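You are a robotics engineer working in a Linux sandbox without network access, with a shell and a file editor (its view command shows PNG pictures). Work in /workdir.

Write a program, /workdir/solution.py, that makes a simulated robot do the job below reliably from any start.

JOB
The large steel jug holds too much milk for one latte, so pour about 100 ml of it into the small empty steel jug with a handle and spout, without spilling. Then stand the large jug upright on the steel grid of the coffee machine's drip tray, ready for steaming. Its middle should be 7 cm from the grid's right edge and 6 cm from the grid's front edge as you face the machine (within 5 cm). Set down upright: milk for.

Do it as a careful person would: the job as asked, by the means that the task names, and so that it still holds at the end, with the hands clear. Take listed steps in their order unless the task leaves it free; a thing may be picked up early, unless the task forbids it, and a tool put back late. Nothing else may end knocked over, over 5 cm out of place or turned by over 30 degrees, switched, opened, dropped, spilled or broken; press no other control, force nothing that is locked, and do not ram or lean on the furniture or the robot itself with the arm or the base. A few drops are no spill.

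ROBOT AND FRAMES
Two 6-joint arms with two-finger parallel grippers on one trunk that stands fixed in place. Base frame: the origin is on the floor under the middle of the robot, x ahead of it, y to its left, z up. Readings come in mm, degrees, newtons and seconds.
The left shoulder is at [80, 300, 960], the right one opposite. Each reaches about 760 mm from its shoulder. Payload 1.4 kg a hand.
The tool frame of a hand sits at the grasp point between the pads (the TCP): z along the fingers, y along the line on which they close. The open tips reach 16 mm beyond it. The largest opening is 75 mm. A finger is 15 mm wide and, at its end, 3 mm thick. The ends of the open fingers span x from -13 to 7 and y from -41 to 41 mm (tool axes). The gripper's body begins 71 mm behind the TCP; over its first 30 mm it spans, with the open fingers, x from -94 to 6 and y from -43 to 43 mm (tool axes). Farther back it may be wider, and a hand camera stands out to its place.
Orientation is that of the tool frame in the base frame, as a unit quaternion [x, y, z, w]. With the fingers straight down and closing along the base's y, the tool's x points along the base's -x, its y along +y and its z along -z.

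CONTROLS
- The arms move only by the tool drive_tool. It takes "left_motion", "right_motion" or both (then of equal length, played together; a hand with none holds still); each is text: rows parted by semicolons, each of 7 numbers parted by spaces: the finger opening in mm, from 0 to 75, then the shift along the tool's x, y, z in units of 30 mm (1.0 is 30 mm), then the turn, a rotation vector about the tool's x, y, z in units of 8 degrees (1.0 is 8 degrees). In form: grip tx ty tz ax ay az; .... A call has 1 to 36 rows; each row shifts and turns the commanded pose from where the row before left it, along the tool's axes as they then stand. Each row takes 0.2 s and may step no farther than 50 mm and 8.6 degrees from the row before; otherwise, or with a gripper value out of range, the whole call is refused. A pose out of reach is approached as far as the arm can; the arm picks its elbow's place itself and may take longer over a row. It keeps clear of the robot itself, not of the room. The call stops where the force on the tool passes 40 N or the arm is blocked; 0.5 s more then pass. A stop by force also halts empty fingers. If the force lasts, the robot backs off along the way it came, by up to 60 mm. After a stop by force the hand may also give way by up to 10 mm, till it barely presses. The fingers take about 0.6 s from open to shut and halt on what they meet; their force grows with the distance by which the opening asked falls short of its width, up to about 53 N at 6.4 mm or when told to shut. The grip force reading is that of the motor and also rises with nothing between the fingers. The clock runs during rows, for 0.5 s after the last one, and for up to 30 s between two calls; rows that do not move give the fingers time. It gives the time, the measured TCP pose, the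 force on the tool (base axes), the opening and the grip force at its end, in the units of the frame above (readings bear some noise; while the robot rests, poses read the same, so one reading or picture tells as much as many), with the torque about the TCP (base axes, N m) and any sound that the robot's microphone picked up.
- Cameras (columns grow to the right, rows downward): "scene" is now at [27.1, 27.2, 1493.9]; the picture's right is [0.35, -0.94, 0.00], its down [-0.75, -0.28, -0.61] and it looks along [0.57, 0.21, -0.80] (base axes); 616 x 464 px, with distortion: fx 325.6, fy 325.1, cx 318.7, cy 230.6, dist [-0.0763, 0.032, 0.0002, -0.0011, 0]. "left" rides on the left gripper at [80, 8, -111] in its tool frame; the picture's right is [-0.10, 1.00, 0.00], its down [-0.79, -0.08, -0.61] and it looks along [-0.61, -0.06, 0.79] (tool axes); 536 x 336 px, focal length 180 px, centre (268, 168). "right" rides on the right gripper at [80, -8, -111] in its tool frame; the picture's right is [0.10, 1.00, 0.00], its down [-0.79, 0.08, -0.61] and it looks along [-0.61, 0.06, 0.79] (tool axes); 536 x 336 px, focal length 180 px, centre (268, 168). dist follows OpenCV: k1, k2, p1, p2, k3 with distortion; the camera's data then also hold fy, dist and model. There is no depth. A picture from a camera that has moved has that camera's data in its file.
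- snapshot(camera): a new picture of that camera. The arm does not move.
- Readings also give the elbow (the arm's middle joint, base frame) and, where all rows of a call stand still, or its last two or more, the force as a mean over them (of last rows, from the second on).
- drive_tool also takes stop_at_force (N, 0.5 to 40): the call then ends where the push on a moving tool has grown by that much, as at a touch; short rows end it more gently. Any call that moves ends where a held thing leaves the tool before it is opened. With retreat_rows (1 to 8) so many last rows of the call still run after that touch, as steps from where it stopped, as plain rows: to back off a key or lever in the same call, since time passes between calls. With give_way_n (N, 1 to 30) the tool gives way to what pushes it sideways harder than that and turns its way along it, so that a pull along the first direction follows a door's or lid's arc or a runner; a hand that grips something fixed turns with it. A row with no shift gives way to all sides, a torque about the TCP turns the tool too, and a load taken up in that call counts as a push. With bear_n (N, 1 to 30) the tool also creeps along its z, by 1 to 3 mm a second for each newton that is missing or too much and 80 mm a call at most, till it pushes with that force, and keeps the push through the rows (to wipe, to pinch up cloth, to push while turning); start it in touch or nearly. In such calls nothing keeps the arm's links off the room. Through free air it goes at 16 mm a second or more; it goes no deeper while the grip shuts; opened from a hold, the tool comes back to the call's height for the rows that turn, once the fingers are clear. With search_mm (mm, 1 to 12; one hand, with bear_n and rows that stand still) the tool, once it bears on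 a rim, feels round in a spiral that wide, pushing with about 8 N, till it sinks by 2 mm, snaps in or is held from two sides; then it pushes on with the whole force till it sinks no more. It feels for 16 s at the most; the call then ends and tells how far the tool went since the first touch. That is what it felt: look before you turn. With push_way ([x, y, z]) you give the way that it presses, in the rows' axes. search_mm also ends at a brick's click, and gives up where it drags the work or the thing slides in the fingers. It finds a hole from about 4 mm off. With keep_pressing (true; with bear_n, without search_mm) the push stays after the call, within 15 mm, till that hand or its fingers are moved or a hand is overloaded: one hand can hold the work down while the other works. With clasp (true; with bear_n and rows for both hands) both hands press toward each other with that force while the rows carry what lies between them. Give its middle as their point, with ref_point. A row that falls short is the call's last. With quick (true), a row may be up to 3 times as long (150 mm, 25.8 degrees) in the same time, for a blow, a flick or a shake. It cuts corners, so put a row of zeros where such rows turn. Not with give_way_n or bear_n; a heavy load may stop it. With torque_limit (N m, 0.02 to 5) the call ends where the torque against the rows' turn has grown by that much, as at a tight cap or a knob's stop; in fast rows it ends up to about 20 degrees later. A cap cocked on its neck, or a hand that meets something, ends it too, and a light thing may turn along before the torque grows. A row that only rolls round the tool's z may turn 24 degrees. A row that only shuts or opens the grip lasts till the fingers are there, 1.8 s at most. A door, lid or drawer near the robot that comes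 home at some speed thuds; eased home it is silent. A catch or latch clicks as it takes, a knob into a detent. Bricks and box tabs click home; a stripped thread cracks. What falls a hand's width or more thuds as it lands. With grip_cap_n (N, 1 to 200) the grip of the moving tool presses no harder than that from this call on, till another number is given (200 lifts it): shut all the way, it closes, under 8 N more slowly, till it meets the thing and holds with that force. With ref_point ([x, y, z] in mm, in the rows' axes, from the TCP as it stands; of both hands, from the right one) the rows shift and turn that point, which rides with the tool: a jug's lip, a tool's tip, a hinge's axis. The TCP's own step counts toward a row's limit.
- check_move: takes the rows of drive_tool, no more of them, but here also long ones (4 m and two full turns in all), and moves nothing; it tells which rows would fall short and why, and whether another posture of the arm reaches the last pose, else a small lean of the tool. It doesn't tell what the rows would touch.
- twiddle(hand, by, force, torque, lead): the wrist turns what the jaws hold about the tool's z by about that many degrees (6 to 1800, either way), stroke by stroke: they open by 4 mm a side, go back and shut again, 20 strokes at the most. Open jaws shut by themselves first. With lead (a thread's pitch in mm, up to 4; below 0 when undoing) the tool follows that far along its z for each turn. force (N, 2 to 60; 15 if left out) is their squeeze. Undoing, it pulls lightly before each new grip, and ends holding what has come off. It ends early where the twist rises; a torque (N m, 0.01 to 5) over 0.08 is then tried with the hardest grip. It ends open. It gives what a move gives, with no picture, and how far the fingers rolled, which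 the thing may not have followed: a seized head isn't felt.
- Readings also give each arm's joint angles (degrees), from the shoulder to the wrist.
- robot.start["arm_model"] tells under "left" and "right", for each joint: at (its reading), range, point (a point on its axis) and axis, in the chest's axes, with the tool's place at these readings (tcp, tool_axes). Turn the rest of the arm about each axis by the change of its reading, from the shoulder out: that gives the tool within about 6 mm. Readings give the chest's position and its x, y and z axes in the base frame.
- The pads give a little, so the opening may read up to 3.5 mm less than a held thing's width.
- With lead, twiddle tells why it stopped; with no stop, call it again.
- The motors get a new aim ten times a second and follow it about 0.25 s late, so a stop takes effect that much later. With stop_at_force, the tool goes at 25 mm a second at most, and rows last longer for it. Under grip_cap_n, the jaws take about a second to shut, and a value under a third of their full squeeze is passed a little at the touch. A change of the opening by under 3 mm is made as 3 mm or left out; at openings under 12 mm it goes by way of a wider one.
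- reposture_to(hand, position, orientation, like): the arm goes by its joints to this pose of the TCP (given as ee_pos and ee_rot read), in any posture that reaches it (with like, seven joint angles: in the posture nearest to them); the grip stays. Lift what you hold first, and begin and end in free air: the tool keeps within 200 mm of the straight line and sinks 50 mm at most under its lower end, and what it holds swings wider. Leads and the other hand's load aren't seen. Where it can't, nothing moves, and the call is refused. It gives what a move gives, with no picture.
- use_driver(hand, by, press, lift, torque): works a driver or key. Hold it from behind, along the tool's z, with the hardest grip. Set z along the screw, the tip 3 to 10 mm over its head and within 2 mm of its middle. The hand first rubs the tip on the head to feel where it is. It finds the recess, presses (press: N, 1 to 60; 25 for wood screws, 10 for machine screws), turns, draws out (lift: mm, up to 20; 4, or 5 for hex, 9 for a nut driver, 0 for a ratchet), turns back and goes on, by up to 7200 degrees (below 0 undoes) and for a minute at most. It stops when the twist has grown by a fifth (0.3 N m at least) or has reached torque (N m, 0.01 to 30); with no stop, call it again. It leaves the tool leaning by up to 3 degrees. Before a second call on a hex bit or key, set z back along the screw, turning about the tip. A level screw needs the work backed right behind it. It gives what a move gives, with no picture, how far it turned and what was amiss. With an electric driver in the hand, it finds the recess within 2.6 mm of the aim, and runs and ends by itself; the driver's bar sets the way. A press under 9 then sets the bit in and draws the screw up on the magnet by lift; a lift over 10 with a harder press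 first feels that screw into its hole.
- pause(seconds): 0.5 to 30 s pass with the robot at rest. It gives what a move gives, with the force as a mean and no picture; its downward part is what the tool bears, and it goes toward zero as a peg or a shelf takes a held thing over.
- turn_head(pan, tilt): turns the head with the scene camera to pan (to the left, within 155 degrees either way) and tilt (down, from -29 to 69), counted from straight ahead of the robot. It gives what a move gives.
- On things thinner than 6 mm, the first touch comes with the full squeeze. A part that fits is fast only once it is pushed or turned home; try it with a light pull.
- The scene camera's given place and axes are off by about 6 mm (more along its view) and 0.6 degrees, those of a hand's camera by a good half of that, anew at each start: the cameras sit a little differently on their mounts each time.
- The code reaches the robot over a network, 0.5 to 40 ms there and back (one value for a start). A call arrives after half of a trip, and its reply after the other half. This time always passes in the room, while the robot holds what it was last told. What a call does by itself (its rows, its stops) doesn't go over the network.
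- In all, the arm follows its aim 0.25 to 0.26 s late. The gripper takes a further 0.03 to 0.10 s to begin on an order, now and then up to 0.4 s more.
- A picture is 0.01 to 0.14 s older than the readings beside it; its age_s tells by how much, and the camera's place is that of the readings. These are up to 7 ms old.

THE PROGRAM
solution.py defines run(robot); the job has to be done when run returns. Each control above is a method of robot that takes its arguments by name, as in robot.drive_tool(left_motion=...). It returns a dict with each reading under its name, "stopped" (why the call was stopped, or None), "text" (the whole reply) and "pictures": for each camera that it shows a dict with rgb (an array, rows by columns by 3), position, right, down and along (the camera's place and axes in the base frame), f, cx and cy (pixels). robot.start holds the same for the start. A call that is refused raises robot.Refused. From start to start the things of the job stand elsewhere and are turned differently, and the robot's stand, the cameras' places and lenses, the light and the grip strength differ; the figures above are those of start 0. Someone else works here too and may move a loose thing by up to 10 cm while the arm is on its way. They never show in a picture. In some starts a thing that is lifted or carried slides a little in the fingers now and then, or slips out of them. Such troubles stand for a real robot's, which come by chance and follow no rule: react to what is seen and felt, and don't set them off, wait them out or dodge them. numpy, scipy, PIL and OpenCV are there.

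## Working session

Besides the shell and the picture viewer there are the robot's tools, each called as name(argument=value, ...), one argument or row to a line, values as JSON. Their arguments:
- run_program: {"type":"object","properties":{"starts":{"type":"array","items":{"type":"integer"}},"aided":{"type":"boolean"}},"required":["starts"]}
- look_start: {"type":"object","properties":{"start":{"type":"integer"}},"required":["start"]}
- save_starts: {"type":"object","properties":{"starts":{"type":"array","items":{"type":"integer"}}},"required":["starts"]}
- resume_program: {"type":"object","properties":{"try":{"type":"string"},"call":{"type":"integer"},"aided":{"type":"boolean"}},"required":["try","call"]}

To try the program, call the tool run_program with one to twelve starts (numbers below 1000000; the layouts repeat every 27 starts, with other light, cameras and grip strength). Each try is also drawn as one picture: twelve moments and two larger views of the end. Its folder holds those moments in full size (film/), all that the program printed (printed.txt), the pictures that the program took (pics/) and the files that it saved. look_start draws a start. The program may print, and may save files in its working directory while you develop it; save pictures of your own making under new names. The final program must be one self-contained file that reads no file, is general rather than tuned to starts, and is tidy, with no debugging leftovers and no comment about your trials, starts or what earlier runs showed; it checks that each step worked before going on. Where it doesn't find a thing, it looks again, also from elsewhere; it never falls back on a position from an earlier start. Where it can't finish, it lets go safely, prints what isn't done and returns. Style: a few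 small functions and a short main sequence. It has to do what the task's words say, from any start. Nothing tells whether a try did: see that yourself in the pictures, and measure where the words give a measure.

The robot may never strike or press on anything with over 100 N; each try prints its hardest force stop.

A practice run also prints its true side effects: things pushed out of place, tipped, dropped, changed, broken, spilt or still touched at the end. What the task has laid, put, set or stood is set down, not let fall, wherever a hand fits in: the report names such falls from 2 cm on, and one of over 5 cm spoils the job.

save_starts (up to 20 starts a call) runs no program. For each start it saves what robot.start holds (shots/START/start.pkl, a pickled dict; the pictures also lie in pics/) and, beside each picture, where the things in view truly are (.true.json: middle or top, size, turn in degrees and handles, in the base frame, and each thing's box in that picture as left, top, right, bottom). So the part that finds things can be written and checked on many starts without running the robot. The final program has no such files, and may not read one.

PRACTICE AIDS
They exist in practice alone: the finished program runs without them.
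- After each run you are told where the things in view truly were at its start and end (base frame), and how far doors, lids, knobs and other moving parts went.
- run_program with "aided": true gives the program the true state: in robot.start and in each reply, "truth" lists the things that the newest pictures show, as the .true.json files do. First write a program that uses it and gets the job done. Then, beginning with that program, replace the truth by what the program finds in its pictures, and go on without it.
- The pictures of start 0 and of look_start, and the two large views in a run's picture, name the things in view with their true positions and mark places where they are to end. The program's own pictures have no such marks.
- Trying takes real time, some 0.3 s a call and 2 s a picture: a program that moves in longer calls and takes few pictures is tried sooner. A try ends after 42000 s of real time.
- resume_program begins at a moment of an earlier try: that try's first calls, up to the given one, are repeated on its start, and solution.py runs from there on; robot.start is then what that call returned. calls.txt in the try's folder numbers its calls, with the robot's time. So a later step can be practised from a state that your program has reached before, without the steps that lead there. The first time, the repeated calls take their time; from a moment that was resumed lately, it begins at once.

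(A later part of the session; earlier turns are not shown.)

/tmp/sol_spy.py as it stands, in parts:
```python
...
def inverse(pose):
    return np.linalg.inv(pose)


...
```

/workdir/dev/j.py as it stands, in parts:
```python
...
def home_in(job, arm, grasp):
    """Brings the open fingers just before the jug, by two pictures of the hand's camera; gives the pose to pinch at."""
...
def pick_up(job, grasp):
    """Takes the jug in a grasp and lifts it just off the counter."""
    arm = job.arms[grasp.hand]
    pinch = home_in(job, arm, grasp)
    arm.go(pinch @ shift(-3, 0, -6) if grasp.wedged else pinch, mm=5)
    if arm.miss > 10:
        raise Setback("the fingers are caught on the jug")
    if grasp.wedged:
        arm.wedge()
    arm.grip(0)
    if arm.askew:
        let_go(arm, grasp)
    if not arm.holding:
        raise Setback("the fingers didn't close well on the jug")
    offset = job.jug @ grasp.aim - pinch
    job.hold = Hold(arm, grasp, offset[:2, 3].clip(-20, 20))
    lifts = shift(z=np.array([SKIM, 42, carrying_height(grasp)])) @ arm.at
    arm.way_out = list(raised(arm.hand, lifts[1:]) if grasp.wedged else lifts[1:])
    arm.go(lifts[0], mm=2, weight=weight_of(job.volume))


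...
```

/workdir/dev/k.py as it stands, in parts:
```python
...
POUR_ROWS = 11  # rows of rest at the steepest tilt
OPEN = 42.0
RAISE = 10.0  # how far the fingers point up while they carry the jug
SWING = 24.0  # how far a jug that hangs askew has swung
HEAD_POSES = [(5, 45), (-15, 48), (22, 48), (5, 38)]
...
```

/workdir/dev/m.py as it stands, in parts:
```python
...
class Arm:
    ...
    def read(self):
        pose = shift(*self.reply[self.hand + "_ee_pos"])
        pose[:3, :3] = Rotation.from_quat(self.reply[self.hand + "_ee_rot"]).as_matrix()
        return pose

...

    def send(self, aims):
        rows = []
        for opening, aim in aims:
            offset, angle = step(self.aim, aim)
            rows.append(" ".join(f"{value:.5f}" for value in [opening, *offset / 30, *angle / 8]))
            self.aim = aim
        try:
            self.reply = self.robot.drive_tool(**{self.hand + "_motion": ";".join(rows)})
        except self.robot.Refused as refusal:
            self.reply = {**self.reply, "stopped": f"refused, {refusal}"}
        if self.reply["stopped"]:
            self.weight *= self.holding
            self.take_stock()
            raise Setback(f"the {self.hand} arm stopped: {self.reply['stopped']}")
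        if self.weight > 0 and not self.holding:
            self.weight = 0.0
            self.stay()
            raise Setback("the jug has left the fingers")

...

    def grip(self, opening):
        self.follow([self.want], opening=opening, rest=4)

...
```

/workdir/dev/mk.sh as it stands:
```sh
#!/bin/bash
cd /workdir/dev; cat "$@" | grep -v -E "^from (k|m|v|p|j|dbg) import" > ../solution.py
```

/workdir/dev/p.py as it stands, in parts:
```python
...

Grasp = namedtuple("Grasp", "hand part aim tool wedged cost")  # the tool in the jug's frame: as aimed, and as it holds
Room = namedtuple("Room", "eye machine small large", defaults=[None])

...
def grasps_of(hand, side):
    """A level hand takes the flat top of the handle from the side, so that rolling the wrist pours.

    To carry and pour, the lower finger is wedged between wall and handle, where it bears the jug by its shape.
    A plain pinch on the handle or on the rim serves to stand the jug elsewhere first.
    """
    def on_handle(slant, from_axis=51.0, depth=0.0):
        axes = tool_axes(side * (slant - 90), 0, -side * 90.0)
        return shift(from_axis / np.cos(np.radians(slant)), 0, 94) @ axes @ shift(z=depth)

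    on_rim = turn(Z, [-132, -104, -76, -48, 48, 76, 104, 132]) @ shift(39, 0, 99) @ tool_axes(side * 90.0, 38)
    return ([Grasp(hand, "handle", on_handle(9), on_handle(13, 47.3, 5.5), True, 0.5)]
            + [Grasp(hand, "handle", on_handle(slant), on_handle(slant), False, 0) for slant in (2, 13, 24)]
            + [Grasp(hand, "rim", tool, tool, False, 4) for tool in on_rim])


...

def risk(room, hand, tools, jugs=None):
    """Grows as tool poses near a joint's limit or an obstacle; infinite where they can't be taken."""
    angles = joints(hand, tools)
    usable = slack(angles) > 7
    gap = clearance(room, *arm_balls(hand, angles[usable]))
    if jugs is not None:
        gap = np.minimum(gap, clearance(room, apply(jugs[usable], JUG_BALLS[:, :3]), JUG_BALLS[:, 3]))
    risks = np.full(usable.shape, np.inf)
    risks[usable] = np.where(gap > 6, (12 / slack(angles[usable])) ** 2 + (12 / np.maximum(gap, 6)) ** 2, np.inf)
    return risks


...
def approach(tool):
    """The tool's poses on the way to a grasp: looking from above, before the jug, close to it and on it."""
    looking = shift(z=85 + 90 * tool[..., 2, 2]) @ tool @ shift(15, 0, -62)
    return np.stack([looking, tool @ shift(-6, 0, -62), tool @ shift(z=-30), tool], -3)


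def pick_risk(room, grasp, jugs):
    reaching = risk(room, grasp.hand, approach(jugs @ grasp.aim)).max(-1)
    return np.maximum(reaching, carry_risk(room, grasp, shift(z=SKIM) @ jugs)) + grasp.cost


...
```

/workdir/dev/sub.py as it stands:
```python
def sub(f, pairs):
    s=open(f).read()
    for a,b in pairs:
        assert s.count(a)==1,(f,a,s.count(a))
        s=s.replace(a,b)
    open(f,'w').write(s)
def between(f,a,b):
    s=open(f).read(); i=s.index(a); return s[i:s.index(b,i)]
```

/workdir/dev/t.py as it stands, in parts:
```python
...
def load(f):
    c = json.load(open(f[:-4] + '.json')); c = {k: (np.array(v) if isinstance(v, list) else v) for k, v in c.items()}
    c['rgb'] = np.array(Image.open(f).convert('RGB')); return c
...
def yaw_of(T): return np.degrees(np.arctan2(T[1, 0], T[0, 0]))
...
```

View /workdir/runs/094_start134/film.png

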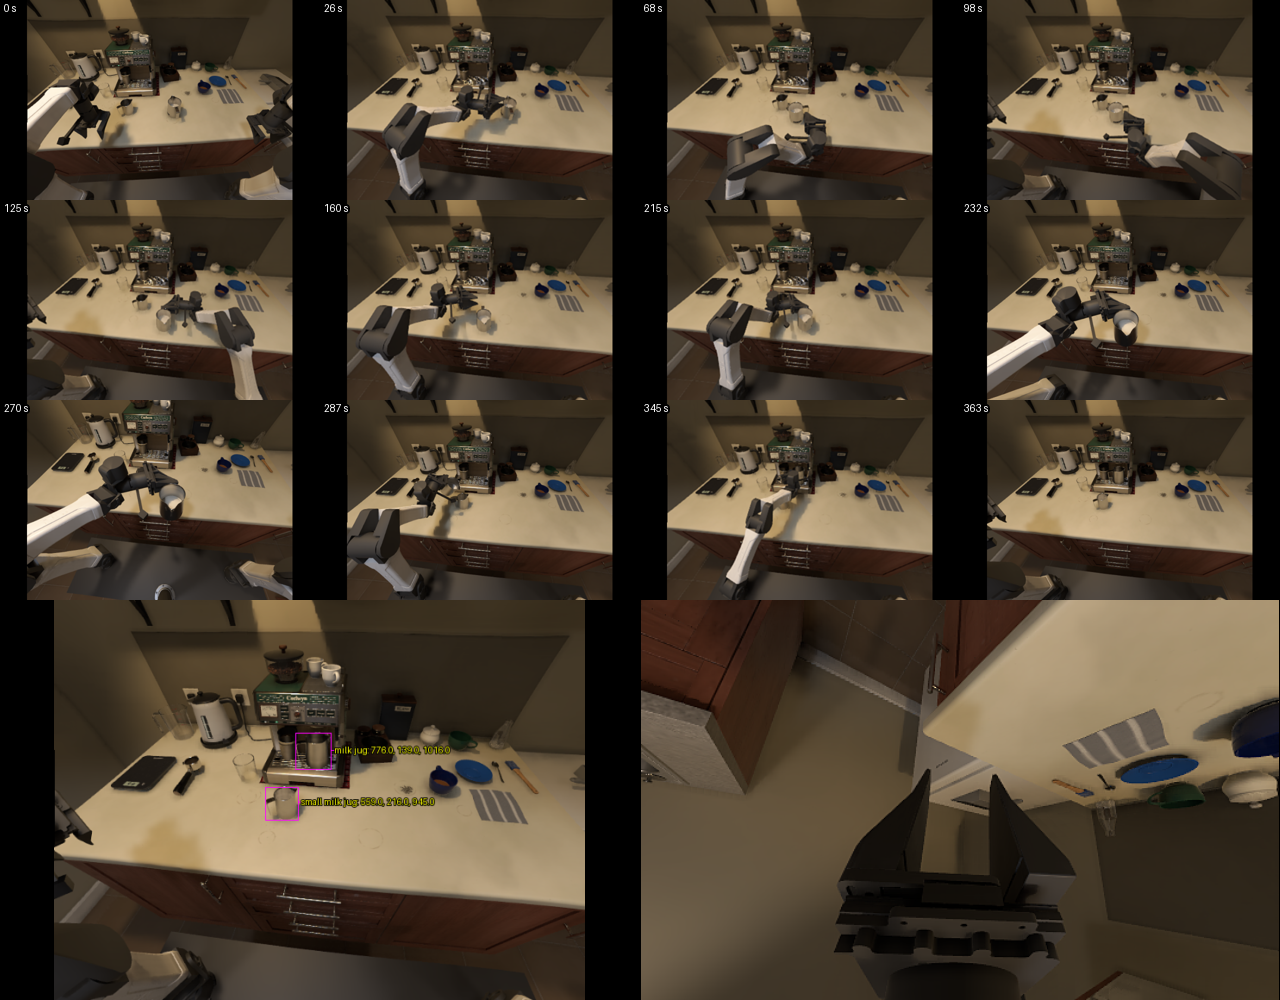

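```bash
cd /workdir/dev; cat an6.py; python3 an6.py > /tmp/an6_old.txt 2>&1; python3 - <<'E'
from sub import *
sub('p.py',[
('def risk(room, hand, tools, jugs=None):','def risk(room, hand, tools, jugs=None, berth=12):'),
('(12 / np.maximum(gap, 6)) ** 2','(berth / np.maximum(gap, 6)) ** 2'),
('approach(jugs @ grasp.aim)).max(-1)','approach(jugs @ grasp.aim), berth=20).max(-1)'),
('''Grasp = namedtuple("Grasp", "hand part aim tool wedged cost")  # the tool in the jug's frame: as aimed, and as it holds
''','''# A grasp gives the tool in the jug's frame twice: as it is aimed, and as it holds.
Grasp = namedtuple("Grasp", "hand part aim tool wedged cost squeeze", defaults=[FULL_SQUEEZE])
'''),
('''            + [Grasp(hand, "handle", on_handle(slant), on_handle(slant), False, 0) for slant in (2, 13, 24)]''',
 '''            + [Grasp(hand, "handle", tool, tool, False, 0, SOFT_SQUEEZE) for tool in map(on_handle, (2, 13, 24))]'''),
])
sub('k.py',[('OPEN = 42.0\n','OPEN = 42.0\nFULL_SQUEEZE, SOFT_SQUEEZE = 200.0, 30.0  # N; a hard pinch on the flat handle jerks the jug level\n')])
sub('m.py',[('def send(self, aims):','def send(self, aims, **options):'),
('''";".join(rows)})''','''";".join(rows)}, **options)'''),
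('''    def grip(self, opening):
''','''    def limit_squeeze(self, newtons):
        self.send([(self.opening, self.aim)], grip_cap_n=newtons)

    def grip(self, opening):
''')])
sub('j.py',[('''    pinch = home_in(job, arm, grasp)
''','''    arm.limit_squeeze(grasp.squeeze)
    pinch = home_in(job, arm, grasp)
''')])
E
python3 an6.py > /tmp/an6_new.txt 2>&1; paste -d'\n' /tmp/an6_old.txt /tmp/an6_new.txt | cut -c1-200
```

```text
from t import *
from p import *
import sys
def name(g): i=[k for k,h in enumerate(GRASPS) if h is g][0]; return f"{g.hand[0]}{'+-'[i//12%2]}{'W012'[i%12]}" if i%12<4 else f"{g.hand[0]}rim{i}"
def room_of(s):
    tr=truth(s); gy=thing(tr,'brewing spot')['top'][1]
    return Room(np.array([35,8,1494.]),shift(731,gy-75,961),true_jug(tr,'small milk jug',9)), true_jug(tr)
def solve(room,J):
    P,M,Q=([f(room,g) if g.wedged else (np.inf,0) for g in GRASPS] for f in (plan_pour,plan_gauge,plan_place))
    goal=[p[0]+m[0]+min(q[0],10) for p,m,q in zip(P,M,Q)]; out=''
    stood=[]
    for k in range(6):
        stood.append(J); r,i,st=plan_grasp(room,stood,goal,np.zeros(len(GRASPS)))
        if r==np.inf: return out+' FAIL'
        g=GRASPS[i]
        out+=f' {name(g)}({pick_risk(room,g,J):.1f})'
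        if r==np.inf: return out+' FAIL'
        if st is None and goal[i]==np.inf:
            S,on=plan_stations(room,room.small,goal); st=best(lowering_risk(room,g,S)+on,S)[1]; out+='^'
        if st is None:
            T=np.array([shift(z=42)@J@g.aim,shift(z=120)@J@g.aim,M[i][1]@g.tool,pour_poses(room.small,P[i][1],0.,32)@g.tool])
            out+=' up '+str(np.degrees(np.arcsin(raised(g.hand,T)[:,2,2])).round().astype(int))
        if st is None: return out+f' pour {P[i][0]:.1f}@{P[i][1]} gauge {M[i][0]:.1f}@{yaw_of(M[i][1]):.0f} place {Q[i][0]:.1f}@{yaw_of(Q[i][1]):.0f},{Q[i][1][1,3]-room.machine[1,3]:.0f} best {min(q[0] for q in Q):.1f}'
        J=st; out+=f'->{st[:2,3].round()},{yaw_of(st):.0f}'
    return out
if __name__=='__main__':
  if len(sys.argv)>1:
    rng=np.random.default_rng(int(sys.argv[1])); n=0
    for k in range(150):
        s=k%27; room,J=room_of(s); a=rng.uniform(0,7); d=shift(*(rng.uniform(50,100)*np.array([np.cos(a),np.sin(a)])))
        if k%2: J=d@J@turn(Z,rng.uniform(-20,20))
        else: room=room._replace(small=d@room.small)
        if min(J[0,3],room.small[0,3])<380 or max(J[0,3],room.small[0,3])>640 or np.linalg.norm(J[:2,3]-room.small[:2,3])<130: continue
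        o=solve(room,J); n+=1
        if 'FAIL' in o or 'best inf' in o or o.count('->')>2 or 'pour 9' in o or 'gauge 8' in o: print(s,J[:2,3].round(),round(yaw_of(J)),room.small[:2,3].round(),o)
    print(n); sys.exit()
  for s in range(27):
    room,J=room_of(s); t0=time.time(); print(s,solve(room,J),round(time.time()-t0,1))
0  l-0(0.9)->[480. 103.],-72 r-1(0.7)->[420.  43.],12 l+W(1.1) up [10 10 10 10] pour 1.1@84.0 gauge 0.3@0 place 2.4@112,76 best 2.4 4.3
0  l-0(1.1)->[480. 103.],-72 r-1(1.2)->[420. -77.],-12 l+W(1.5) up [10 10 10 10] pour 1.1@84.0 gauge 0.3@0 place 2.4@112,76 best 2.4 4.4
1  rrim35(4.2)->[ 420. -120.],-156 l-W(1.3)^->[480. 119.],-72 r-W(1.1) up [10 10 10 10] pour 1.1@288.0 gauge 0.3@-12 place 4.1@-124,88 best 1.5 4.2
1  rrim35(4.2)->[ 420. -120.],-156 l-W(1.5)^->[480. 179.],-60 r-W(1.6) up [10 10 10 10] pour 1.1@288.0 gauge 0.3@-12 place 4.1@-124,88 best 1.5 4.0
2  rrim43(4.3)->[480.   9.],156 r+2(0.7)->[ 480. -171.],48 l+W(0.8) up [10 10 10 10] pour 1.3@60.0 gauge 0.3@0 place 2.4@112,76 best 2.4 3.7
2  lrim16(4.2)->[480.   9.],144 r+2(0.8)->[ 480. -171.],48 l+W(1.0) up [10 10 10 10] pour 1.3@60.0 gauge 0.3@0 place 2.4@112,76 best 2.4 3.8
3  r+2(0.4)->[ 480. -167.],48 l+W(0.8) up [10 10 10 10] pour 1.3@60.0 gauge 0.3@0 place 2.4@112,76 best 2.4 2.3
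3  r+2(0.5)->[ 480. -287.],36 l+W(0.9) up [10 10 10 10] pour 1.3@60.0 gauge 0.3@0 place 2.4@112,76 best 2.4 2.3
4  l-1(0.6)->[480. 116.],-72 r-1(0.7)->[ 420. -124.],-12 l+W(1.0) up [10 10 10 10] pour 1.3@60.0 gauge 0.3@0 place 2.4@112,76 best 2.4 4.0
4  l-1(0.9)->[480. 116.],-60 r-1(0.7)->[ 420. -124.],-12 l+W(1.1) up [10 10 10 10] pour 1.3@60.0 gauge 0.3@0 place 2.4@112,76 best 2.4 3.9
5  r+2(0.4)->[ 480. -142.],60 l+W(0.9) up [10 10 10 10] pour 1.4@60.0 gauge 0.3@0 place 2.4@112,76 best 2.4 2.1
5  r+2(0.6)->[ 480. -142.],48 l+W(1.0) up [10 10 10 10] pour 1.4@60.0 gauge 0.3@0 place 2.4@112,76 best 2.4 1.9
6  r+2(0.5)->[ 480. -192.],48 l+W(0.8) up [10 10 10 10] pour 1.1@72.0 gauge 0.3@0 place 2.4@112,76 best 2.4 2.4
6  r+2(0.7)->[ 480. -192.],48 l+W(1.1) up [10 10 10 10] pour 1.1@72.0 gauge 0.3@0 place 2.4@112,76 best 2.4 2.3
7  l-2(0.7)->[480.  79.],-60 r-2(0.6)->[420. -41.],0 l+W(1.1) up [10 10 10 10] pour 1.1@96.0 gauge 0.3@0 place 2.4@112,76 best 2.4 4.4
7  l-2(0.8)->[480. 139.],-48 r-2(0.7)->[420. -60.],0 l+W(1.0) up [10 10 10 10] pour 1.1@96.0 gauge 0.3@0 place 2.4@112,76 best 2.4 4.2
8  l-2(0.5)->[480.  76.],-60 r-2(0.6)->[ 420. -164.],-12 l+W(0.9) up [10 10 10 10] pour 1.1@72.0 gauge 0.3@0 place 4.2@104,88 best 4.0 4.1
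8  l-2(0.7)->[480.  76.],-60 r-2(0.8)->[ 420. -164.],-12 l+W(1.0) up [10 10 10 10] pour 1.1@72.0 gauge 0.3@0 place 4.2@104,88 best 4.0 4.1
9  r-2(0.3)->[420. -33.],0 l+W(0.9) up [10 10 10 10] pour 1.1@84.0 gauge 0.3@0 place 2.4@112,76 best 2.4 3.1
9  r-2(0.4)->[420. -33.],0 l+W(1.0) up [10 10 10 10] pour 1.1@84.0 gauge 0.3@0 place 2.4@112,76 best 2.4 3.2
10  r+1(0.4)->[ 480. -187.],60 l+W(1.1) up [10 10 10 10] pour 1.2@72.0 gauge 0.3@0 place 2.4@112,76 best 2.4 2.8
10  r+1(0.6)->[ 480. -187.],60 l+W(1.7) up [10 10 10 10] pour 1.2@72.0 gauge 0.3@0 place 2.4@112,76 best 2.4 2.8
11  r-2(1.5)->[ 420. -212.],-12 l+W(0.8) up [10 10 10 10] pour 1.3@48.0 gauge 0.3@0 place 4.2@104,88 best 4.0 2.6
11  r-2(1.7)->[ 420. -212.],-12 l+W(1.0) up [10 10 10 10] pour 1.3@48.0 gauge 0.3@0 place 4.2@104,88 best 4.0 2.7
12  r-2(0.6)->[420.  22.],12 l+W(0.9) up [10 10 10 10] pour 1.1@96.0 gauge 0.3@0 place 2.4@112,76 best 2.4 3.0
12  r-2(0.8)->[420.  22.],12 l+W(1.2) up [10 10 10 10] pour 1.1@96.0 gauge 0.3@0 place 2.4@112,76 best 2.4 3.1
13  r+2(0.7)->[ 480. -300.],36 l+2(0.3)->[420. -60.],-12 r-W(1.0) up [10 10 10 10] pour 1.1@300.0 gauge 0.3@-12 place 4.1@-124,88 best 1.5 3.9
13  r+2(0.8)->[ 480. -300.],36 l+2(0.5)->[420. -60.],-12 r-W(1.1) up [10 10 10 10] pour 1.1@300.0 gauge 0.3@-12 place 4.1@-124,88 best 1.5 3.9
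14  lrim20(4.2)->[420. 120.],24 l+W(1.0) up [ 9 10 10 10] pour 1.1@84.0 gauge 0.3@0 place 2.4@112,76 best 2.4 2.8
14  lrim20(4.3)->[420. 120.],24 l+W(1.2) up [ 9 10 10 10] pour 1.1@84.0 gauge 0.3@0 place 2.4@112,76 best 2.4 2.9
15  r-2(0.3)->[420.  32.],12 l+W(1.0) up [10 10 10 10] pour 1.3@36.0 gauge 0.3@0 place 2.4@112,76 best 2.4 3.2
15  r-2(0.4)->[420.  92.],24 l+W(1.2) up [10 10 10 10] pour 1.3@36.0 gauge 0.3@0 place 2.4@112,76 best 2.4 3.0
16  rrim29(4.2)->[ 480. -112.],48 l+W(0.9) up [10 10 10 10] pour 1.1@72.0 gauge 0.3@0 place 2.4@112,76 best 2.4 2.7
16  rrim29(4.2)->[ 480. -172.],36 l+W(0.9) up [10 10 10 10] pour 1.1@72.0 gauge 0.3@0 place 2.4@112,76 best 2.4 2.4
17  r-2(0.7)->[420. -84.],0 l+W(0.8) up [10 10 10 10] pour 1.3@84.0 gauge 0.3@0 place 2.4@112,76 best 2.4 2.6
17  r-2(1.6)->[420. -84.],0 l+W(0.9) up [10 10 10 10] pour 1.3@84.0 gauge 0.3@0 place 2.4@112,76 best 2.4 2.6
18  r+2(0.8)->[ 480. -203.],48 l+W(0.8) up [10 10 10 10] pour 1.3@60.0 gauge 0.3@0 place 2.4@112,76 best 2.4 2.7
18  r+2(1.0)->[ 480. -203.],48 l+W(1.1) up [10 10 10 10] pour 1.3@60.0 gauge 0.3@0 place 2.4@112,76 best 2.4 2.7
19  l+W(1.1) up [10 10 10 10] pour 1.4@72.0 gauge 0.3@0 place 4.2@104,88 best 4.0 1.4
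19  l+W(1.2) up [10 10 10 10] pour 1.4@72.0 gauge 0.3@0 place 4.2@104,88 best 4.0 1.3
20  r-2(0.6)->[ 420. -180.],-12 l+W(0.8) up [10 10 10 10] pour 1.1@84.0 gauge 0.3@0 place 4.2@104,88 best 4.0 2.4
20  r-2(0.8)->[ 420. -180.],-12 l+W(0.9) up [10 10 10 10] pour 1.1@84.0 gauge 0.3@0 place 4.2@104,88 best 4.0 2.4
21  r-0(1.0)->[420.  24.],0 l+W(1.5) up [10 10 10 10] pour 1.2@84.0 gauge 0.3@0 place 4.2@104,88 best 4.0 2.8
21  r-0(1.4)->[420.  24.],0 l+W(1.6) up [10 10 10 10] pour 1.2@84.0 gauge 0.3@0 place 4.2@104,88 best 4.0 2.7
22  l+W(0.9) up [10 10 10 10] pour 1.2@96.0 gauge 0.3@0 place 2.4@112,76 best 2.4 1.5
22  l+W(1.1) up [10 10 10 10] pour 1.2@96.0 gauge 0.3@0 place 2.4@112,76 best 2.4 1.5
23  r-2(1.4)->[480. -58.],0 l+W(1.1) up [10 10 10 10] pour 1.4@72.0 gauge 0.3@0 place 2.4@112,76 best 2.4 2.9
23  r-1(1.6)->[ 420. -118.],-12 l+W(1.1) up [10 10 10 10] pour 1.4@72.0 gauge 0.3@0 place 2.4@112,76 best 2.4 2.9
24  l-0(1.6)->[480. 115.],-72 r-1(0.7)->[420.  55.],12 l+W(0.9) up [10 10 10 10] pour 1.1@84.0 gauge 0.3@0 place 1.8@116,76 best 1.8 4.2
24  l-W(1.8)->[480. 175.],-60 r-1(1.5)->[420.  60.],12 l+W(1.1) up [10 10 10 10] pour 1.1@84.0 gauge 0.3@0 place 1.8@116,76 best 1.8 4.0
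25  r+0(1.8)->[ 480. -314.],60 l+W(1.0) up [10 10 10 10] pour 1.1@96.0 gauge 0.3@0 place 2.4@112,76 best 2.4 2.5
25  r+W(2.0)->[ 480. -314.],48 l+W(1.1) up [10 10 10 10] pour 1.1@96.0 gauge 0.3@0 place 2.4@112,76 best 2.4 2.5
26  l-1(0.6)->[480.  86.],-72 r-2(1.0)->[420.  26.],12 l+W(1.2) up [10 10 10 10] pour 1.1@84.0 gauge 0.3@0 place 2.4@112,76 best 2.4 4.3
26  l-1(0.7)->[480. 146.],-60 r-1(0.9)->[ 420. -120.],-12 l+W(1.3) up [10 10 10 10] pour 1.1@84.0 gauge 0.3@0 place 2.4@112,76 best 2.4 3.9
```

```bash
cd /workdir/dev; ./mk.sh k.py v.py p.py m.py j.py; awk 'length>120' ../solution.py; python3 -m pyflakes ../solution.py 2>&1 | head; python3 -c "import ast;ast.parse(open('../solution.py').read())"; mkdir -p bak110; cp k.py v.py p.py m.py j.py bak110/
```

```text
python3.13: No module named pyflakes
```

run_program(
  starts=[135,137,138,139,159,160],
)

```text
start 135: the program ran to its end; ended at 406 s after 187 calls; force stops 0; side effects: none; picture: runs/110_start135/film.png
truly, at the start (base frame, mm): milk jug middle [411.0, -17.0, 955.0], turned -180.0 degrees; small milk jug middle [571.0, 259.0, 945.0], turned 8.0 degrees; brewing spot top [792.0, 122.0, 961.0], turned -90.0 degrees; top coffee cabinet drawer middle [555.0, 100.0, 771.0], slid to 0.0 (shut 0.0, open 475.0)
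truly, at the end (base frame, mm): milk jug middle [774.0, 147.0, 1016.0], turned 99.0 degrees; small milk jug middle [571.0, 259.0, 945.0], turned 8.0 degrees
truly, parts that move: top coffee cabinet drawer slides from 0 (shut) to 475 (open) mm: 0 at the start, 0 to 0 on the way, 0 at the end; steam wand turns from 0 (shut) to 45 (open) degrees: -0 at the start, -0 to -0 on the way, -0 at the end; two-cup button slides from 0 (shut) to 2 (open) mm: -0 at the start, -0 to -0 on the way, -0 at the end; one-cup button slides from 0 (shut) to 2 (open) mm: -0 at the start, -0 to -0 on the way, -0 at the end; program button slides from 0 (shut) to 2 (open) mm: -0 at the start, -0 to -0 on the way, -0 at the end; dose dial turns from 0 (shut) to 60 (open) degrees: 60 at the start, 60 to 60 on the way, 60 at the end; grind button slides from 0 (shut) to 2 (open) mm: -0 at the start, -0 to -0 on the way, -0 at the end; power button slides from 0 (shut) to 2 (open) mm: -0 at the start, -0 to -0 on the way, -0 at the end
Poured so far: 65 ml
Poured so far: 102 ml
Done: about 102 ml are poured, and the large jug stands on the grid.

start 137: the program ran to its end; ended at 325 s after 156 calls; force stops 0; side effects: none; picture: runs/110_start137/film.png
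truly, at the start (base frame, mm): milk jug middle [553.0, 3.0, 955.0], turned -148.0 degrees; small milk jug middle [399.0, 222.0, 945.0], turned -98.0 degrees; brewing spot top [792.0, 122.0, 961.0], turned -90.0 degrees; top coffee cabinet drawer middle [555.0, 100.0, 771.0], slid to 0.0 (shut 0.0, open 475.0)
truly, at the end (base frame, mm): milk jug middle [784.0, 145.0, 1016.0], turned 109.0 degrees; small milk jug middle [399.0, 222.0, 945.0], turned -98.0 degrees
truly, parts that move: top coffee cabinet drawer slides from 0 (shut) to 475 (open) mm: 0 at the start, 0 to 0 on the way, 0 at the end; steam wand turns from 0 (shut) to 45 (open) degrees: -0 at the start, -0 to -0 on the way, -0 at the end; two-cup button slides from 0 (shut) to 2 (open) mm: -0 at the start, -0 to -0 on the way, -0 at the end; one-cup button slides from 0 (shut) to 2 (open) mm: -0 at the start, -0 to -0 on the way, -0 at the end; program button slides from 0 (shut) to 2 (open) mm: -0 at the start, -0 to -0 on the way, -0 at the end; dose dial turns from 0 (shut) to 60 (open) degrees: 60 at the start, 60 to 60 on the way, 60 at the end; grind button slides from 0 (shut) to 2 (open) mm: -0 at the start, -0 to -0 on the way, -0 at the end; power button slides from 0 (shut) to 2 (open) mm: -0 at the start, -0 to -0 on the way, -0 at the end
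Poured so far: 53 ml
Poured so far: 99 ml
Done: about 99 ml are poured, and the large jug stands on the grid.

start 138: the program ran to its end; ended at 265 s after 130 calls; force stops 0; side effects: none; picture: runs/110_start138/film.png
truly, at the start (base frame, mm): milk jug middle [576.0, -39.0, 955.0], turned 131.0 degrees; small milk jug middle [416.0, 138.0, 945.0], turned -48.0 degrees; brewing spot top [792.0, 122.0, 961.0], turned -90.0 degrees; top coffee cabinet drawer middle [555.0, 100.0, 771.0], slid to 0.0 (shut 0.0, open 475.0)
truly, at the end (base frame, mm): milk jug middle [775.0, 140.0, 1016.0], turned 118.0 degrees; small milk jug middle [416.0, 138.0, 945.0], turned -48.0 degrees
truly, parts that move: top coffee cabinet drawer slides from 0 (shut) to 475 (open) mm: 0 at the start, 0 to 0 on the way, 0 at the end; steam wand turns from 0 (shut) to 45 (open) degrees: -0 at the start, -0 to -0 on the way, -0 at the end; two-cup button slides from 0 (shut) to 2 (open) mm: -0 at the start, -0 to -0 on the way, -0 at the end; one-cup button slides from 0 (shut) to 2 (open) mm: -0 at the start, -0 to -0 on the way, -0 at the end; program button slides from 0 (shut) to 2 (open) mm: -0 at the start, -0 to -0 on the way, -0 at the end; steam dial turns from 0 (shut) to 60 (open) degrees: 0 at the start, 0 to 0 on the way, 0 at the end; dose dial turns from 0 (shut) to 60 (open) degrees: 60 at the start, 60 to 60 on the way, 60 at the end; grind button slides from 0 (shut) to 2 (open) mm: -0 at the start, -0 to -0 on the way, -0 at the end
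Poured so far: 53 ml
Poured so far: 101 ml
Done: about 101 ml are poured, and the large jug stands on the grid.

start 139: the program ran to its end; ended at 338 s after 158 calls; force stops 0; side effects: none; picture: runs/110_start139/film.png
truly, at the start (base frame, mm): milk jug middle [533.0, -11.0, 955.0], turned -137.0 degrees; small milk jug middle [383.0, 248.0, 945.0], turned -159.0 degrees; brewing spot top [792.0, 122.0, 961.0], turned -90.0 degrees; top coffee cabinet drawer middle [555.0, 100.0, 771.0], slid to 0.0 (shut 0.0, open 475.0)
truly, at the end (base frame, mm): milk jug middle [771.0, 146.0, 1016.0], turned 114.0 degrees; small milk jug middle [383.0, 248.0, 945.0], turned -159.0 degrees
truly, parts that move: top coffee cabinet drawer slides from 0 (shut) to 475 (open) mm: 0 at the start, 0 to 0 on the way, 0 at the end; steam wand turns from 0 (shut) to 45 (open) degrees: -0 at the start, -0 to -0 on the way, -0 at the end; two-cup button slides from 0 (shut) to 2 (open) mm: -0 at the start, -0 to -0 on the way, -0 at the end; one-cup button slides from 0 (shut) to 2 (open) mm: -0 at the start, -0 to -0 on the way, -0 at the end; program button slides from 0 (shut) to 2 (open) mm: -0 at the start, -0 to -0 on the way, -0 at the end; dose dial turns from 0 (shut) to 60 (open) degrees: 60 at the start, 60 to 60 on the way, 60 at the end; grind button slides from 0 (shut) to 2 (open) mm: -0 at the start, -0 to -0 on the way, -0 at the end; steam dial turns from 0 (shut) to 60 (open) degrees: 0 at the start, 0 to 0 on the way, 0 at the end
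Poured so far: 50 ml
Poured so far: 90 ml
Done: about 90 ml are poured, and the large jug stands on the grid.

start 159: the program ran to its end; ended at 338 s after 162 calls; force stops 0; side effects: none; picture: runs/110_start159/film.png
truly, at the start (base frame, mm): milk jug middle [432.0, 52.0, 955.0], turned -165.0 degrees; small milk jug middle [584.0, 309.0, 945.0], turned -170.0 degrees; brewing spot top [792.0, 172.0, 961.0], turned -90.0 degrees; top coffee cabinet drawer middle [555.0, 150.0, 771.0], slid to 0.0 (shut 0.0, open 475.0)
truly, at the end (base frame, mm): milk jug middle [785.0, 187.0, 1016.0], turned 122.0 degrees; small milk jug middle [584.0, 309.0, 945.0], turned -170.0 degrees
truly, parts that move: top coffee cabinet drawer slides from 0 (shut) to 475 (open) mm: 0 at the start, 0 to 0 on the way, 0 at the end; steam wand turns from 0 (shut) to 45 (open) degrees: -0 at the start, -0 to -0 on the way, -0 at the end; two-cup button slides from 0 (shut) to 2 (open) mm: -0 at the start, -0 to -0 on the way, -0 at the end; one-cup button slides from 0 (shut) to 2 (open) mm: -0 at the start, -0 to -0 on the way, -0 at the end; program button slides from 0 (shut) to 2 (open) mm: -0 at the start, -0 to -0 on the way, -0 at the end; dose dial turns from 0 (shut) to 60 (open) degrees: 60 at the start, 60 to 60 on the way, 60 at the end; grind button slides from 0 (shut) to 2 (open) mm: -0 at the start, -0 to -0 on the way, -0 at the end; power button slides from 0 (shut) to 2 (open) mm: -0 at the start, -0 to -0 on the way, -0 at the end
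Poured so far: 55 ml
Poured so far: 98 ml
Done: about 98 ml are poured, and the large jug stands on the grid.

start 160: the program ran to its end; ended at 325 s after 160 calls; force stops 0; side effects: none; picture: runs/110_start160/film.png
truly, at the start (base frame, mm): milk jug middle [437.0, -71.0, 955.0], turned 161.0 degrees; small milk jug middle [526.0, 366.0, 945.0], turned 22.0 degrees; brewing spot top [792.0, 122.0, 961.0], turned -90.0 degrees; top coffee cabinet drawer middle [555.0, 100.0, 771.0], slid to 0.0 (shut 0.0, open 475.0)
truly, at the end (base frame, mm): milk jug middle [787.0, 159.0, 1016.0], turned 125.0 degrees; small milk jug middle [526.0, 366.0, 945.0], turned 22.0 degrees; brewing spot top [792.0, 122.0, 961.0], turned -90.0 degrees
truly, parts that move: top coffee cabinet drawer slides from 0 (shut) to 475 (open) mm: 0 at the start, 0 to 0 on the way, 0 at the end; steam wand turns from 0 (shut) to 45 (open) degrees: -0 at the start, -0 to -0 on the way, -0 at the end; two-cup button slides from 0 (shut) to 2 (open) mm: -0 at the start, -0 to -0 on the way, -0 at the end; one-cup button slides from 0 (shut) to 2 (open) mm: -0 at the start, -0 to -0 on the way, -0 at the end; program button slides from 0 (shut) to 2 (open) mm: -0 at the start, -0 to -0 on the way, -0 at the end; second coffee cabinet drawer slides from 0 (shut) to 475 (open) mm: 0 at the start, 0 to 0 on the way, 0 at the end; dose dial turns from 0 (shut) to 60 (open) degrees: 60 at the start, 60 to 60 on the way, 60 at the end; steam dial turns from 0 (shut) to 60 (open) degrees: 0 at the start, 0 to 0 on the way, 0 at the end
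Looking again: the fingers didn't close well on the jug
Poured so far: 47 ml
Poured so far: 100 ml
Done: about 100 ml are poured, and the large jug stands on the grid.
```

```bash
cd /workdir/dev; python3 - <<'E'
from t import *
from p import *
T={'094_start130':(776,150,120,122),'094_start131':(777,145,112,122),'094_start132':(781,189,125,172),'094_start133':(776,148,116,122),'094_start134':(776,139,110,122),'094_start136':(769,-161,125,-178)}
for r,(x,y,a,gy) in T.items():
    L=pickle.load(open(f'../runs/{r}/log.pkl','rb'))
    M=[e for e in L if e['call']=='<find_jugs'][-1]['machine']
    i=[k for k,e in enumerate(L) if e['call']=='<stand_on_grid'][-1]; tg=L[i]['target']
    f=[e for e in L[i:] if e['call']=='<fit'][0]['pose']
    ax=np.array([x,y])-10.5*np.array([np.cos(np.radians(a)),np.sin(np.radians(a))])
    print(r,'machine err',(M[:2,3]-[731,gy-75]).round(),round(yaw_of(M),1),'target in M',(inverse(M)@tg)[:2,3].round(),round(yaw_of(tg)),'seen in M',(inverse(M)@f)[:2,3].round(),round(yaw_of(f)),'true in trueM',(ax-[731,gy-75]).round(),a)
E
```

```text
094_start130 machine err [11. -4.] 0.5 target in M [48. 88.] 105 seen in M [52. 93.] 110 true in trueM [50. 94.] 120
094_start131 machine err [  9. -11.] -0.8 target in M [48. 88.] 99 seen in M [47. 93.] 106 true in trueM [50. 88.] 112
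094_start132 machine err [-3.  0.] 0.2 target in M [54. 76.] 116 seen in M [61. 83.] 115 true in trueM [56. 83.] 125
094_start133 machine err [ -5. -23.] -1.4 target in M [54. 82.] 103 seen in M [46. 94.] 111 true in trueM [50. 92.] 116
094_start134 machine err [  7. -12.] 0.8 target in M [48. 88.] 101 seen in M [53. 86.] 105 true in trueM [49. 82.] 110
094_start136 machine err [27.  7.] 0.4 target in M [54. 76.] 120 seen in M [53. 77.] 130 true in trueM [44. 83.] 125
```

run_program(
  starts=[140,142,143,146,175,176],
)

```text
start 140: the program ran to its end; ended at 244 s after 122 calls; force stops 0; side effects: none; picture: runs/111_start140/film.png
truly, at the start (base frame, mm): milk jug middle [608.0, 108.0, 955.0], turned 84.0 degrees; small milk jug middle [392.0, 268.0, 945.0], turned 96.0 degrees; brewing spot top [792.0, 122.0, 961.0], turned -90.0 degrees; top coffee cabinet drawer middle [555.0, 100.0, 771.0], slid to 0.0 (shut 0.0, open 475.0)
truly, at the end (base frame, mm): milk jug middle [780.0, 144.0, 1016.0], turned 109.0 degrees; small milk jug middle [392.0, 268.0, 945.0], turned 96.0 degrees; brewing spot top [792.0, 122.0, 961.0], turned -90.0 degrees
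truly, parts that move: top coffee cabinet drawer slides from 0 (shut) to 475 (open) mm: 0 at the start, 0 to 0 on the way, 0 at the end; steam wand turns from 0 (shut) to 45 (open) degrees: -0 at the start, -0 to -0 on the way, -0 at the end; dose dial turns from 0 (shut) to 60 (open) degrees: 60 at the start, 60 to 60 on the way, 60 at the end; program button slides from 0 (shut) to 2 (open) mm: -0 at the start, -0 to -0 on the way, -0 at the end; one-cup button slides from 0 (shut) to 2 (open) mm: -0 at the start, -0 to -0 on the way, -0 at the end; two-cup button slides from 0 (shut) to 2 (open) mm: -0 at the start, -0 to -0 on the way, -0 at the end; grind button slides from 0 (shut) to 2 (open) mm: -0 at the start, -0 to -0 on the way, -0 at the end; power button slides from 0 (shut) to 2 (open) mm: -0 at the start, -0 to -0 on the way, -0 at the end
Poured so far: 48 ml
Poured so far: 93 ml
Done: about 93 ml are poured, and the large jug stands on the grid.

start 142: the program ran to its end; ended at 388 s after 186 calls; force stops 0; side effects: none; picture: runs/111_start142/film.png
truly, at the start (base frame, mm): milk jug middle [464.0, -48.0, 955.0], turned -141.0 degrees; small milk jug middle [478.0, 305.0, 945.0], turned 135.0 degrees; brewing spot top [792.0, 122.0, 961.0], turned -90.0 degrees; top coffee cabinet drawer middle [555.0, 100.0, 771.0], slid to 0.0 (shut 0.0, open 475.0)
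truly, at the end (base frame, mm): milk jug middle [776.0, 135.0, 1016.0], turned 116.0 degrees; small milk jug middle [478.0, 305.0, 945.0], turned 135.0 degrees
truly, parts that move: top coffee cabinet drawer slides from 0 (shut) to 475 (open) mm: 0 at the start, 0 to 0 on the way, 0 at the end; steam wand turns from 0 (shut) to 45 (open) degrees: -0 at the start, -0 to -0 on the way, -0 at the end; two-cup button slides from 0 (shut) to 2 (open) mm: -0 at the start, -0 to -0 on the way, -0 at the end; one-cup button slides from 0 (shut) to 2 (open) mm: -0 at the start, -0 to -0 on the way, -0 at the end; program button slides from 0 (shut) to 2 (open) mm: -0 at the start, -0 to -0 on the way, -0 at the end; dose dial turns from 0 (shut) to 60 (open) degrees: 60 at the start, 60 to 60 on the way, 60 at the end; grind button slides from 0 (shut) to 2 (open) mm: -0 at the start, -0 to -0 on the way, -0 at the end; steam dial turns from 0 (shut) to 60 (open) degrees: 0 at the start, 0 to 0 on the way, 0 at the end
Poured so far: 54 ml
Poured so far: 86 ml
Poured so far: 112 ml
Done: about 112 ml are poured, and the large jug stands on the grid.

start 143: the program ran to its end; ended at 365 s after 178 calls; force stops 0; side effects: none; picture: runs/111_start143/film.png
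truly, at the start (base frame, mm): milk jug middle [494.0, -53.0, 955.0], turned -124.0 degrees; small milk jug middle [545.0, 187.0, 945.0], turned 112.0 degrees; brewing spot top [792.0, 72.0, 961.0], turned -90.0 degrees; top coffee cabinet drawer middle [555.0, 50.0, 771.0], slid to 0.0 (shut 0.0, open 475.0); tumbler middle [735.0, 360.0, 946.0], turned -90.0 degrees
truly, at the end (base frame, mm): milk jug middle [770.0, 66.0, 1016.0], turned -127.0 degrees; small milk jug middle [545.0, 187.0, 945.0], turned 112.0 degrees
truly, parts that move: top coffee cabinet drawer slides from 0 (shut) to 475 (open) mm: 0 at the start, 0 to 0 on the way, 0 at the end; steam wand turns from 0 (shut) to 45 (open) degrees: -0 at the start, -0 to -0 on the way, -0 at the end; two-cup button slides from 0 (shut) to 2 (open) mm: -0 at the start, -0 to -0 on the way, -0 at the end; one-cup button slides from 0 (shut) to 2 (open) mm: -0 at the start, -0 to -0 on the way, -0 at the end; program button slides from 0 (shut) to 2 (open) mm: -0 at the start, -0 to -0 on the way, -0 at the end; dose dial turns from 0 (shut) to 60 (open) degrees: 60 at the start, 60 to 60 on the way, 60 at the end; grind button slides from 0 (shut) to 2 (open) mm: -0 at the start, -0 to -0 on the way, -0 at the end; steam dial turns from 0 (shut) to 60 (open) degrees: 0 at the start, 0 to 0 on the way, 0 at the end
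Poured so far: 73 ml
Poured so far: 102 ml
Done: about 102 ml are poured, and the large jug stands on the grid.

start 146: the program ran to its end; ended at 267 s after 132 calls; force stops 0; side effects: none; picture: runs/111_start146/film.png
truly, at the start (base frame, mm): milk jug middle [463.0, -100.0, 955.0], turned -46.0 degrees; small milk jug middle [500.0, 172.0, 945.0], turned 152.0 degrees; brewing spot top [792.0, 72.0, 961.0], turned -90.0 degrees; top coffee cabinet drawer middle [555.0, 50.0, 771.0], slid to 0.0 (shut 0.0, open 475.0); tumbler middle [735.0, 360.0, 946.0], turned -90.0 degrees
truly, at the end (base frame, mm): milk jug middle [772.0, 95.0, 1016.0], turned 113.0 degrees; small milk jug middle [500.0, 172.0, 945.0], turned 152.0 degrees
truly, parts that move: top coffee cabinet drawer slides from 0 (shut) to 475 (open) mm: 0 at the start, 0 to 0 on the way, 0 at the end; steam wand turns from 0 (shut) to 45 (open) degrees: -0 at the start, -0 to -0 on the way, -0 at the end; two-cup button slides from 0 (shut) to 2 (open) mm: -0 at the start, -0 to -0 on the way, -0 at the end; one-cup button slides from 0 (shut) to 2 (open) mm: -0 at the start, -0 to -0 on the way, -0 at the end; program button slides from 0 (shut) to 2 (open) mm: -0 at the start, -0 to -0 on the way, -0 at the end; steam dial turns from 0 (shut) to 60 (open) degrees: 0 at the start, 0 to 0 on the way, 0 at the end; dose dial turns from 0 (shut) to 60 (open) degrees: 60 at the start, 60 to 60 on the way, 60 at the end; second coffee cabinet drawer slides from 0 (shut) to 475 (open) mm: 0 at the start, 0 to 0 on the way, 0 at the end
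Poured so far: 48 ml
Poured so far: 98 ml
Done: about 98 ml are poured, and the large jug stands on the grid.

start 175: the program ran to its end; ended at 334 s after 163 calls; force stops 0; side effects: none; picture: runs/111_start175/film.png
truly, at the start (base frame, mm): milk jug middle [504.0, -342.0, 955.0], turned 22.0 degrees; small milk jug middle [623.0, 1.0, 945.0], turned -112.0 degrees; brewing spot top [792.0, -178.0, 961.0], turned -90.0 degrees; portafilter middle [691.0, 350.0, 930.0], turned -90.0 degrees
truly, at the end (base frame, mm): milk jug middle [756.0, -176.0, 1016.0], turned -128.0 degrees; small milk jug middle [623.0, 1.0, 945.0], turned -112.0 degrees; brewing spot top [792.0, -178.0, 961.0], turned -90.0 degrees
truly, parts that move: steam wand turns from 0 (shut) to 45 (open) degrees: -0 at the start, -0 to -0 on the way, -0 at the end; two-cup button slides from 0 (shut) to 2 (open) mm: -0 at the start, -0 to -0 on the way, -0 at the end; one-cup button slides from 0 (shut) to 2 (open) mm: -0 at the start, -0 to -0 on the way, -0 at the end; program button slides from 0 (shut) to 2 (open) mm: -0 at the start, -0 to -0 on the way, -0 at the end; top coffee cabinet drawer slides from 0 (shut) to 475 (open) mm: 0 at the start, 0 to 0 on the way, 0 at the end; dose dial turns from 0 (shut) to 60 (open) degrees: 60 at the start, 60 to 60 on the way, 60 at the end; grind button slides from 0 (shut) to 2 (open) mm: -0 at the start, -0 to -0 on the way, -0 at the end; power button slides from 0 (shut) to 2 (open) mm: -0 at the start, -0 to -0 on the way, -0 at the end
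Poured so far: 57 ml
Poured so far: 101 ml
Done: about 101 ml are poured, and the large jug stands on the grid.

start 176: the program ran to its end; ended at 273 s after 136 calls; force stops 0; side effects: none; picture: runs/111_start176/film.png
truly, at the start (base frame, mm): milk jug middle [413.0, 138.0, 955.0], turned 58.0 degrees; small milk jug middle [609.0, 195.0, 945.0], turned -170.0 degrees; brewing spot top [792.0, 122.0, 961.0], turned -90.0 degrees; top coffee cabinet drawer middle [555.0, 100.0, 771.0], slid to 0.0 (shut 0.0, open 475.0)
truly, at the end (base frame, mm): milk jug middle [775.0, 148.0, 1016.0], turned 108.0 degrees; small milk jug middle [609.0, 195.0, 945.0], turned -171.0 degrees
truly, parts that move: top coffee cabinet drawer slides from 0 (shut) to 475 (open) mm: 0 at the start, 0 to 0 on the way, 0 at the end; dose dial turns from 0 (shut) to 60 (open) degrees: 60 at the start, 60 to 60 on the way, 60 at the end; grind button slides from 0 (shut) to 2 (open) mm: -0 at the start, -0 to -0 on the way, -0 at the end; program button slides from 0 (shut) to 2 (open) mm: -0 at the start, -0 to -0 on the way, -0 at the end; power button slides from 0 (shut) to 2 (open) mm: -0 at the start, -0 to -0 on the way, -0 at the end; one-cup button slides from 0 (shut) to 2 (open) mm: -0 at the start, -0 to -0 on the way, -0 at the end; two-cup button slides from 0 (shut) to 2 (open) mm: -0 at the start, -0 to -0 on the way, -0 at the end; steam wand turns from 0 (shut) to 45 (open) degrees: -0 at the start, -0 to -0 on the way, -0 at the end
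Poured so far: 37 ml
Poured so far: 114 ml
Done: about 114 ml are poured, and the large jug stands on the grid.
```

View /workdir/runs/111_start175/film.png

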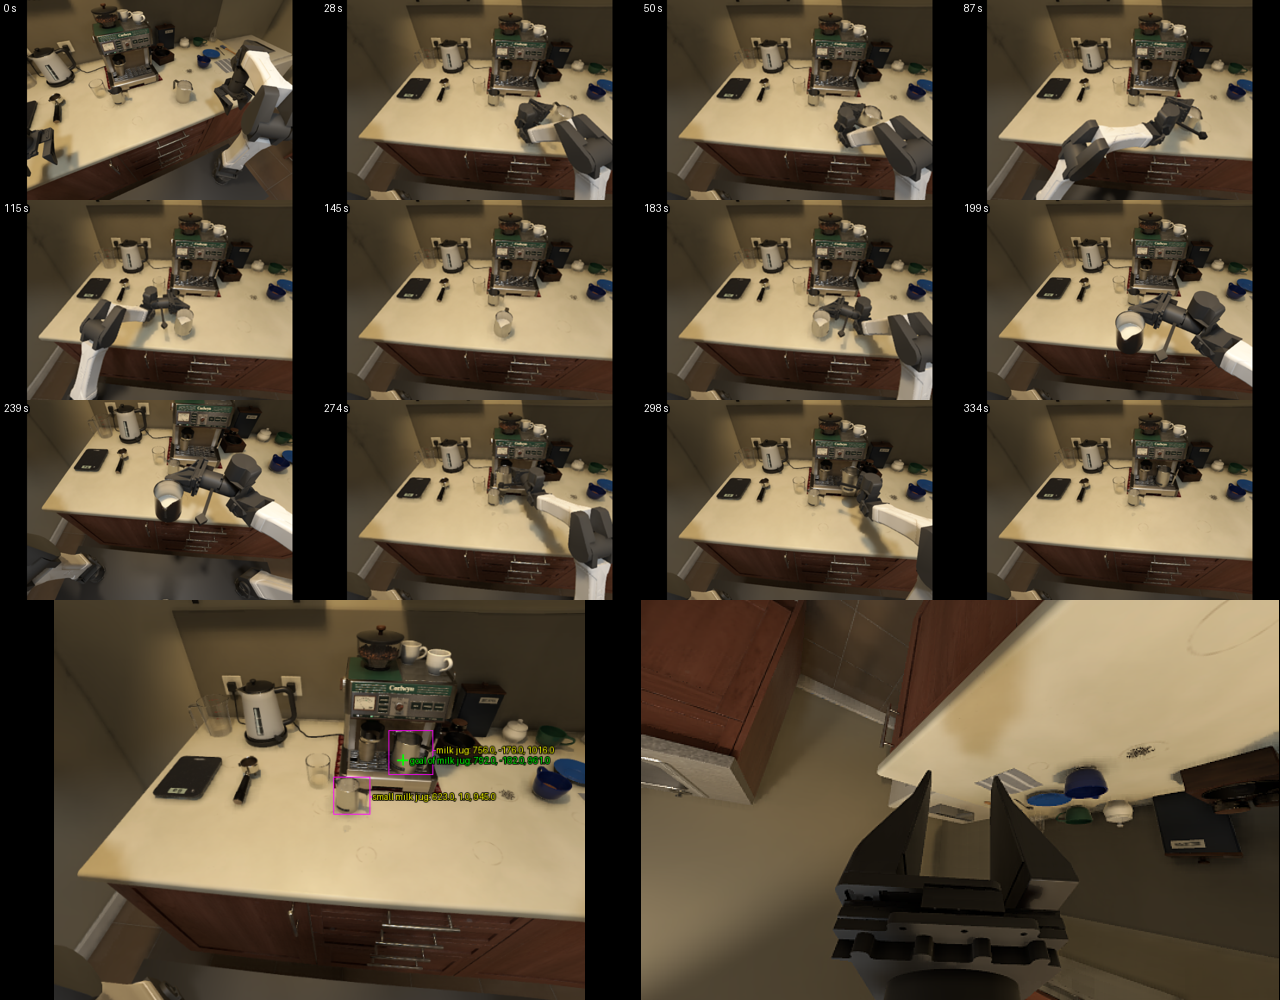

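```bash
cd /workdir; cmp solution.py runs/111_start176/solution.py && echo same; grep -n -E "open\(|pickle|truth|^import|^from" solution.py; grep -n "#" solution.py | cut -c1-130; wc -l solution.py
```

```text
same
2:from collections import namedtuple
3:from itertools import combinations, product
5:import cv2
6:import numpy as np
7:from scipy.ndimage import gaussian_filter, map_coordinates
8:from scipy.spatial.transform import Rotation
10:# Lengths are in mm, angles in degrees, poses are 4 x 4 matrices in the base frame.
15:JOINT_SPRING = np.array([80, 80, 80, 10, 10, 10.0])  # N m per radian
16:JOINT_LAG = np.array([0.3, 0.5, 0.45, 0.4, 0.35, 0.3])  # how far friction holds a joint back
17:JOINT_DOUBT = np.array([0.4, 0.5, 0.5, 3.0, 2.5, 3.5])  # how far a joint's reading may be off
19:LONGEST_SPAN = 513.0  # from the shoulder to the wrist
22:PORTION, SHORTFALL = 100.0, 13.0  # ml
23:GOAL = np.array([60.0, 70.0])  # from the grid's front edge and from its right edge
24:EMPTY_WEIGHT, USUAL_FILL = 1.7, 270.0  # N, ml
25:POUR_LEAD = 5.0  # a running stream needs this much more tilt than brings the milk to the lip
26:POUR_ROWS = 11  # rows of rest at the steepest tilt
28:FULL_SQUEEZE, SOFT_SQUEEZE = 200.0, 30.0  # N; a hard pinch on the flat handle jerks the jug level
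29:RAISE = 10.0  # how far the fingers point up while they carry the jug
30:SWING = 24.0  # how far a jug that hangs askew has swung
36:# ---------------------------------------------------------------- geometry
96:# ---------------------------------------------------------------- arm model
151:# ---------------------------------------------------------------- shapes
153:# A jug's frame has its origin under its axis and x toward the handle; the small jug is the large one scaled.
156:# The machine's frame has its origin on the grid's front right corner, x to the back and y to the left.
244:# ---------------------------------------------------------------- seeing
360:# ---------------------------------------------------------------- the milk
371:BLUE = slice(2, 3)  # milk in shadow differs from the steel most in this colour
396:# ---------------------------------------------------------------- planning
398:# A grasp gives the tool in the jug's frame twice: as it is aimed, and as it holds.
402:# Obstacles are upright prisms with rounded corners: x, y and z ranges, and the radius.
409:# The hand and the held jug are sets of balls: x, y, z and the radius.
416:SKIM, CLEAR = 18.0, 120.0  # lifts for moving the jug on the counter, and over the small jug
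534:    bent = joints(grasp.hand, jugs[:, 0] @ grasp.tool)[:, 2] > 50  # the elbow leaves reach for corrections
626:# ---------------------------------------------------------------- moving
639:        self.way_out = []  # the poses that lead back into free air
838:# ---------------------------------------------------------------- the job
848:        self.misses = np.zeros(len(GRASPS))  # how often each grasp has failed since the jug was last held
1200 solution.py
```

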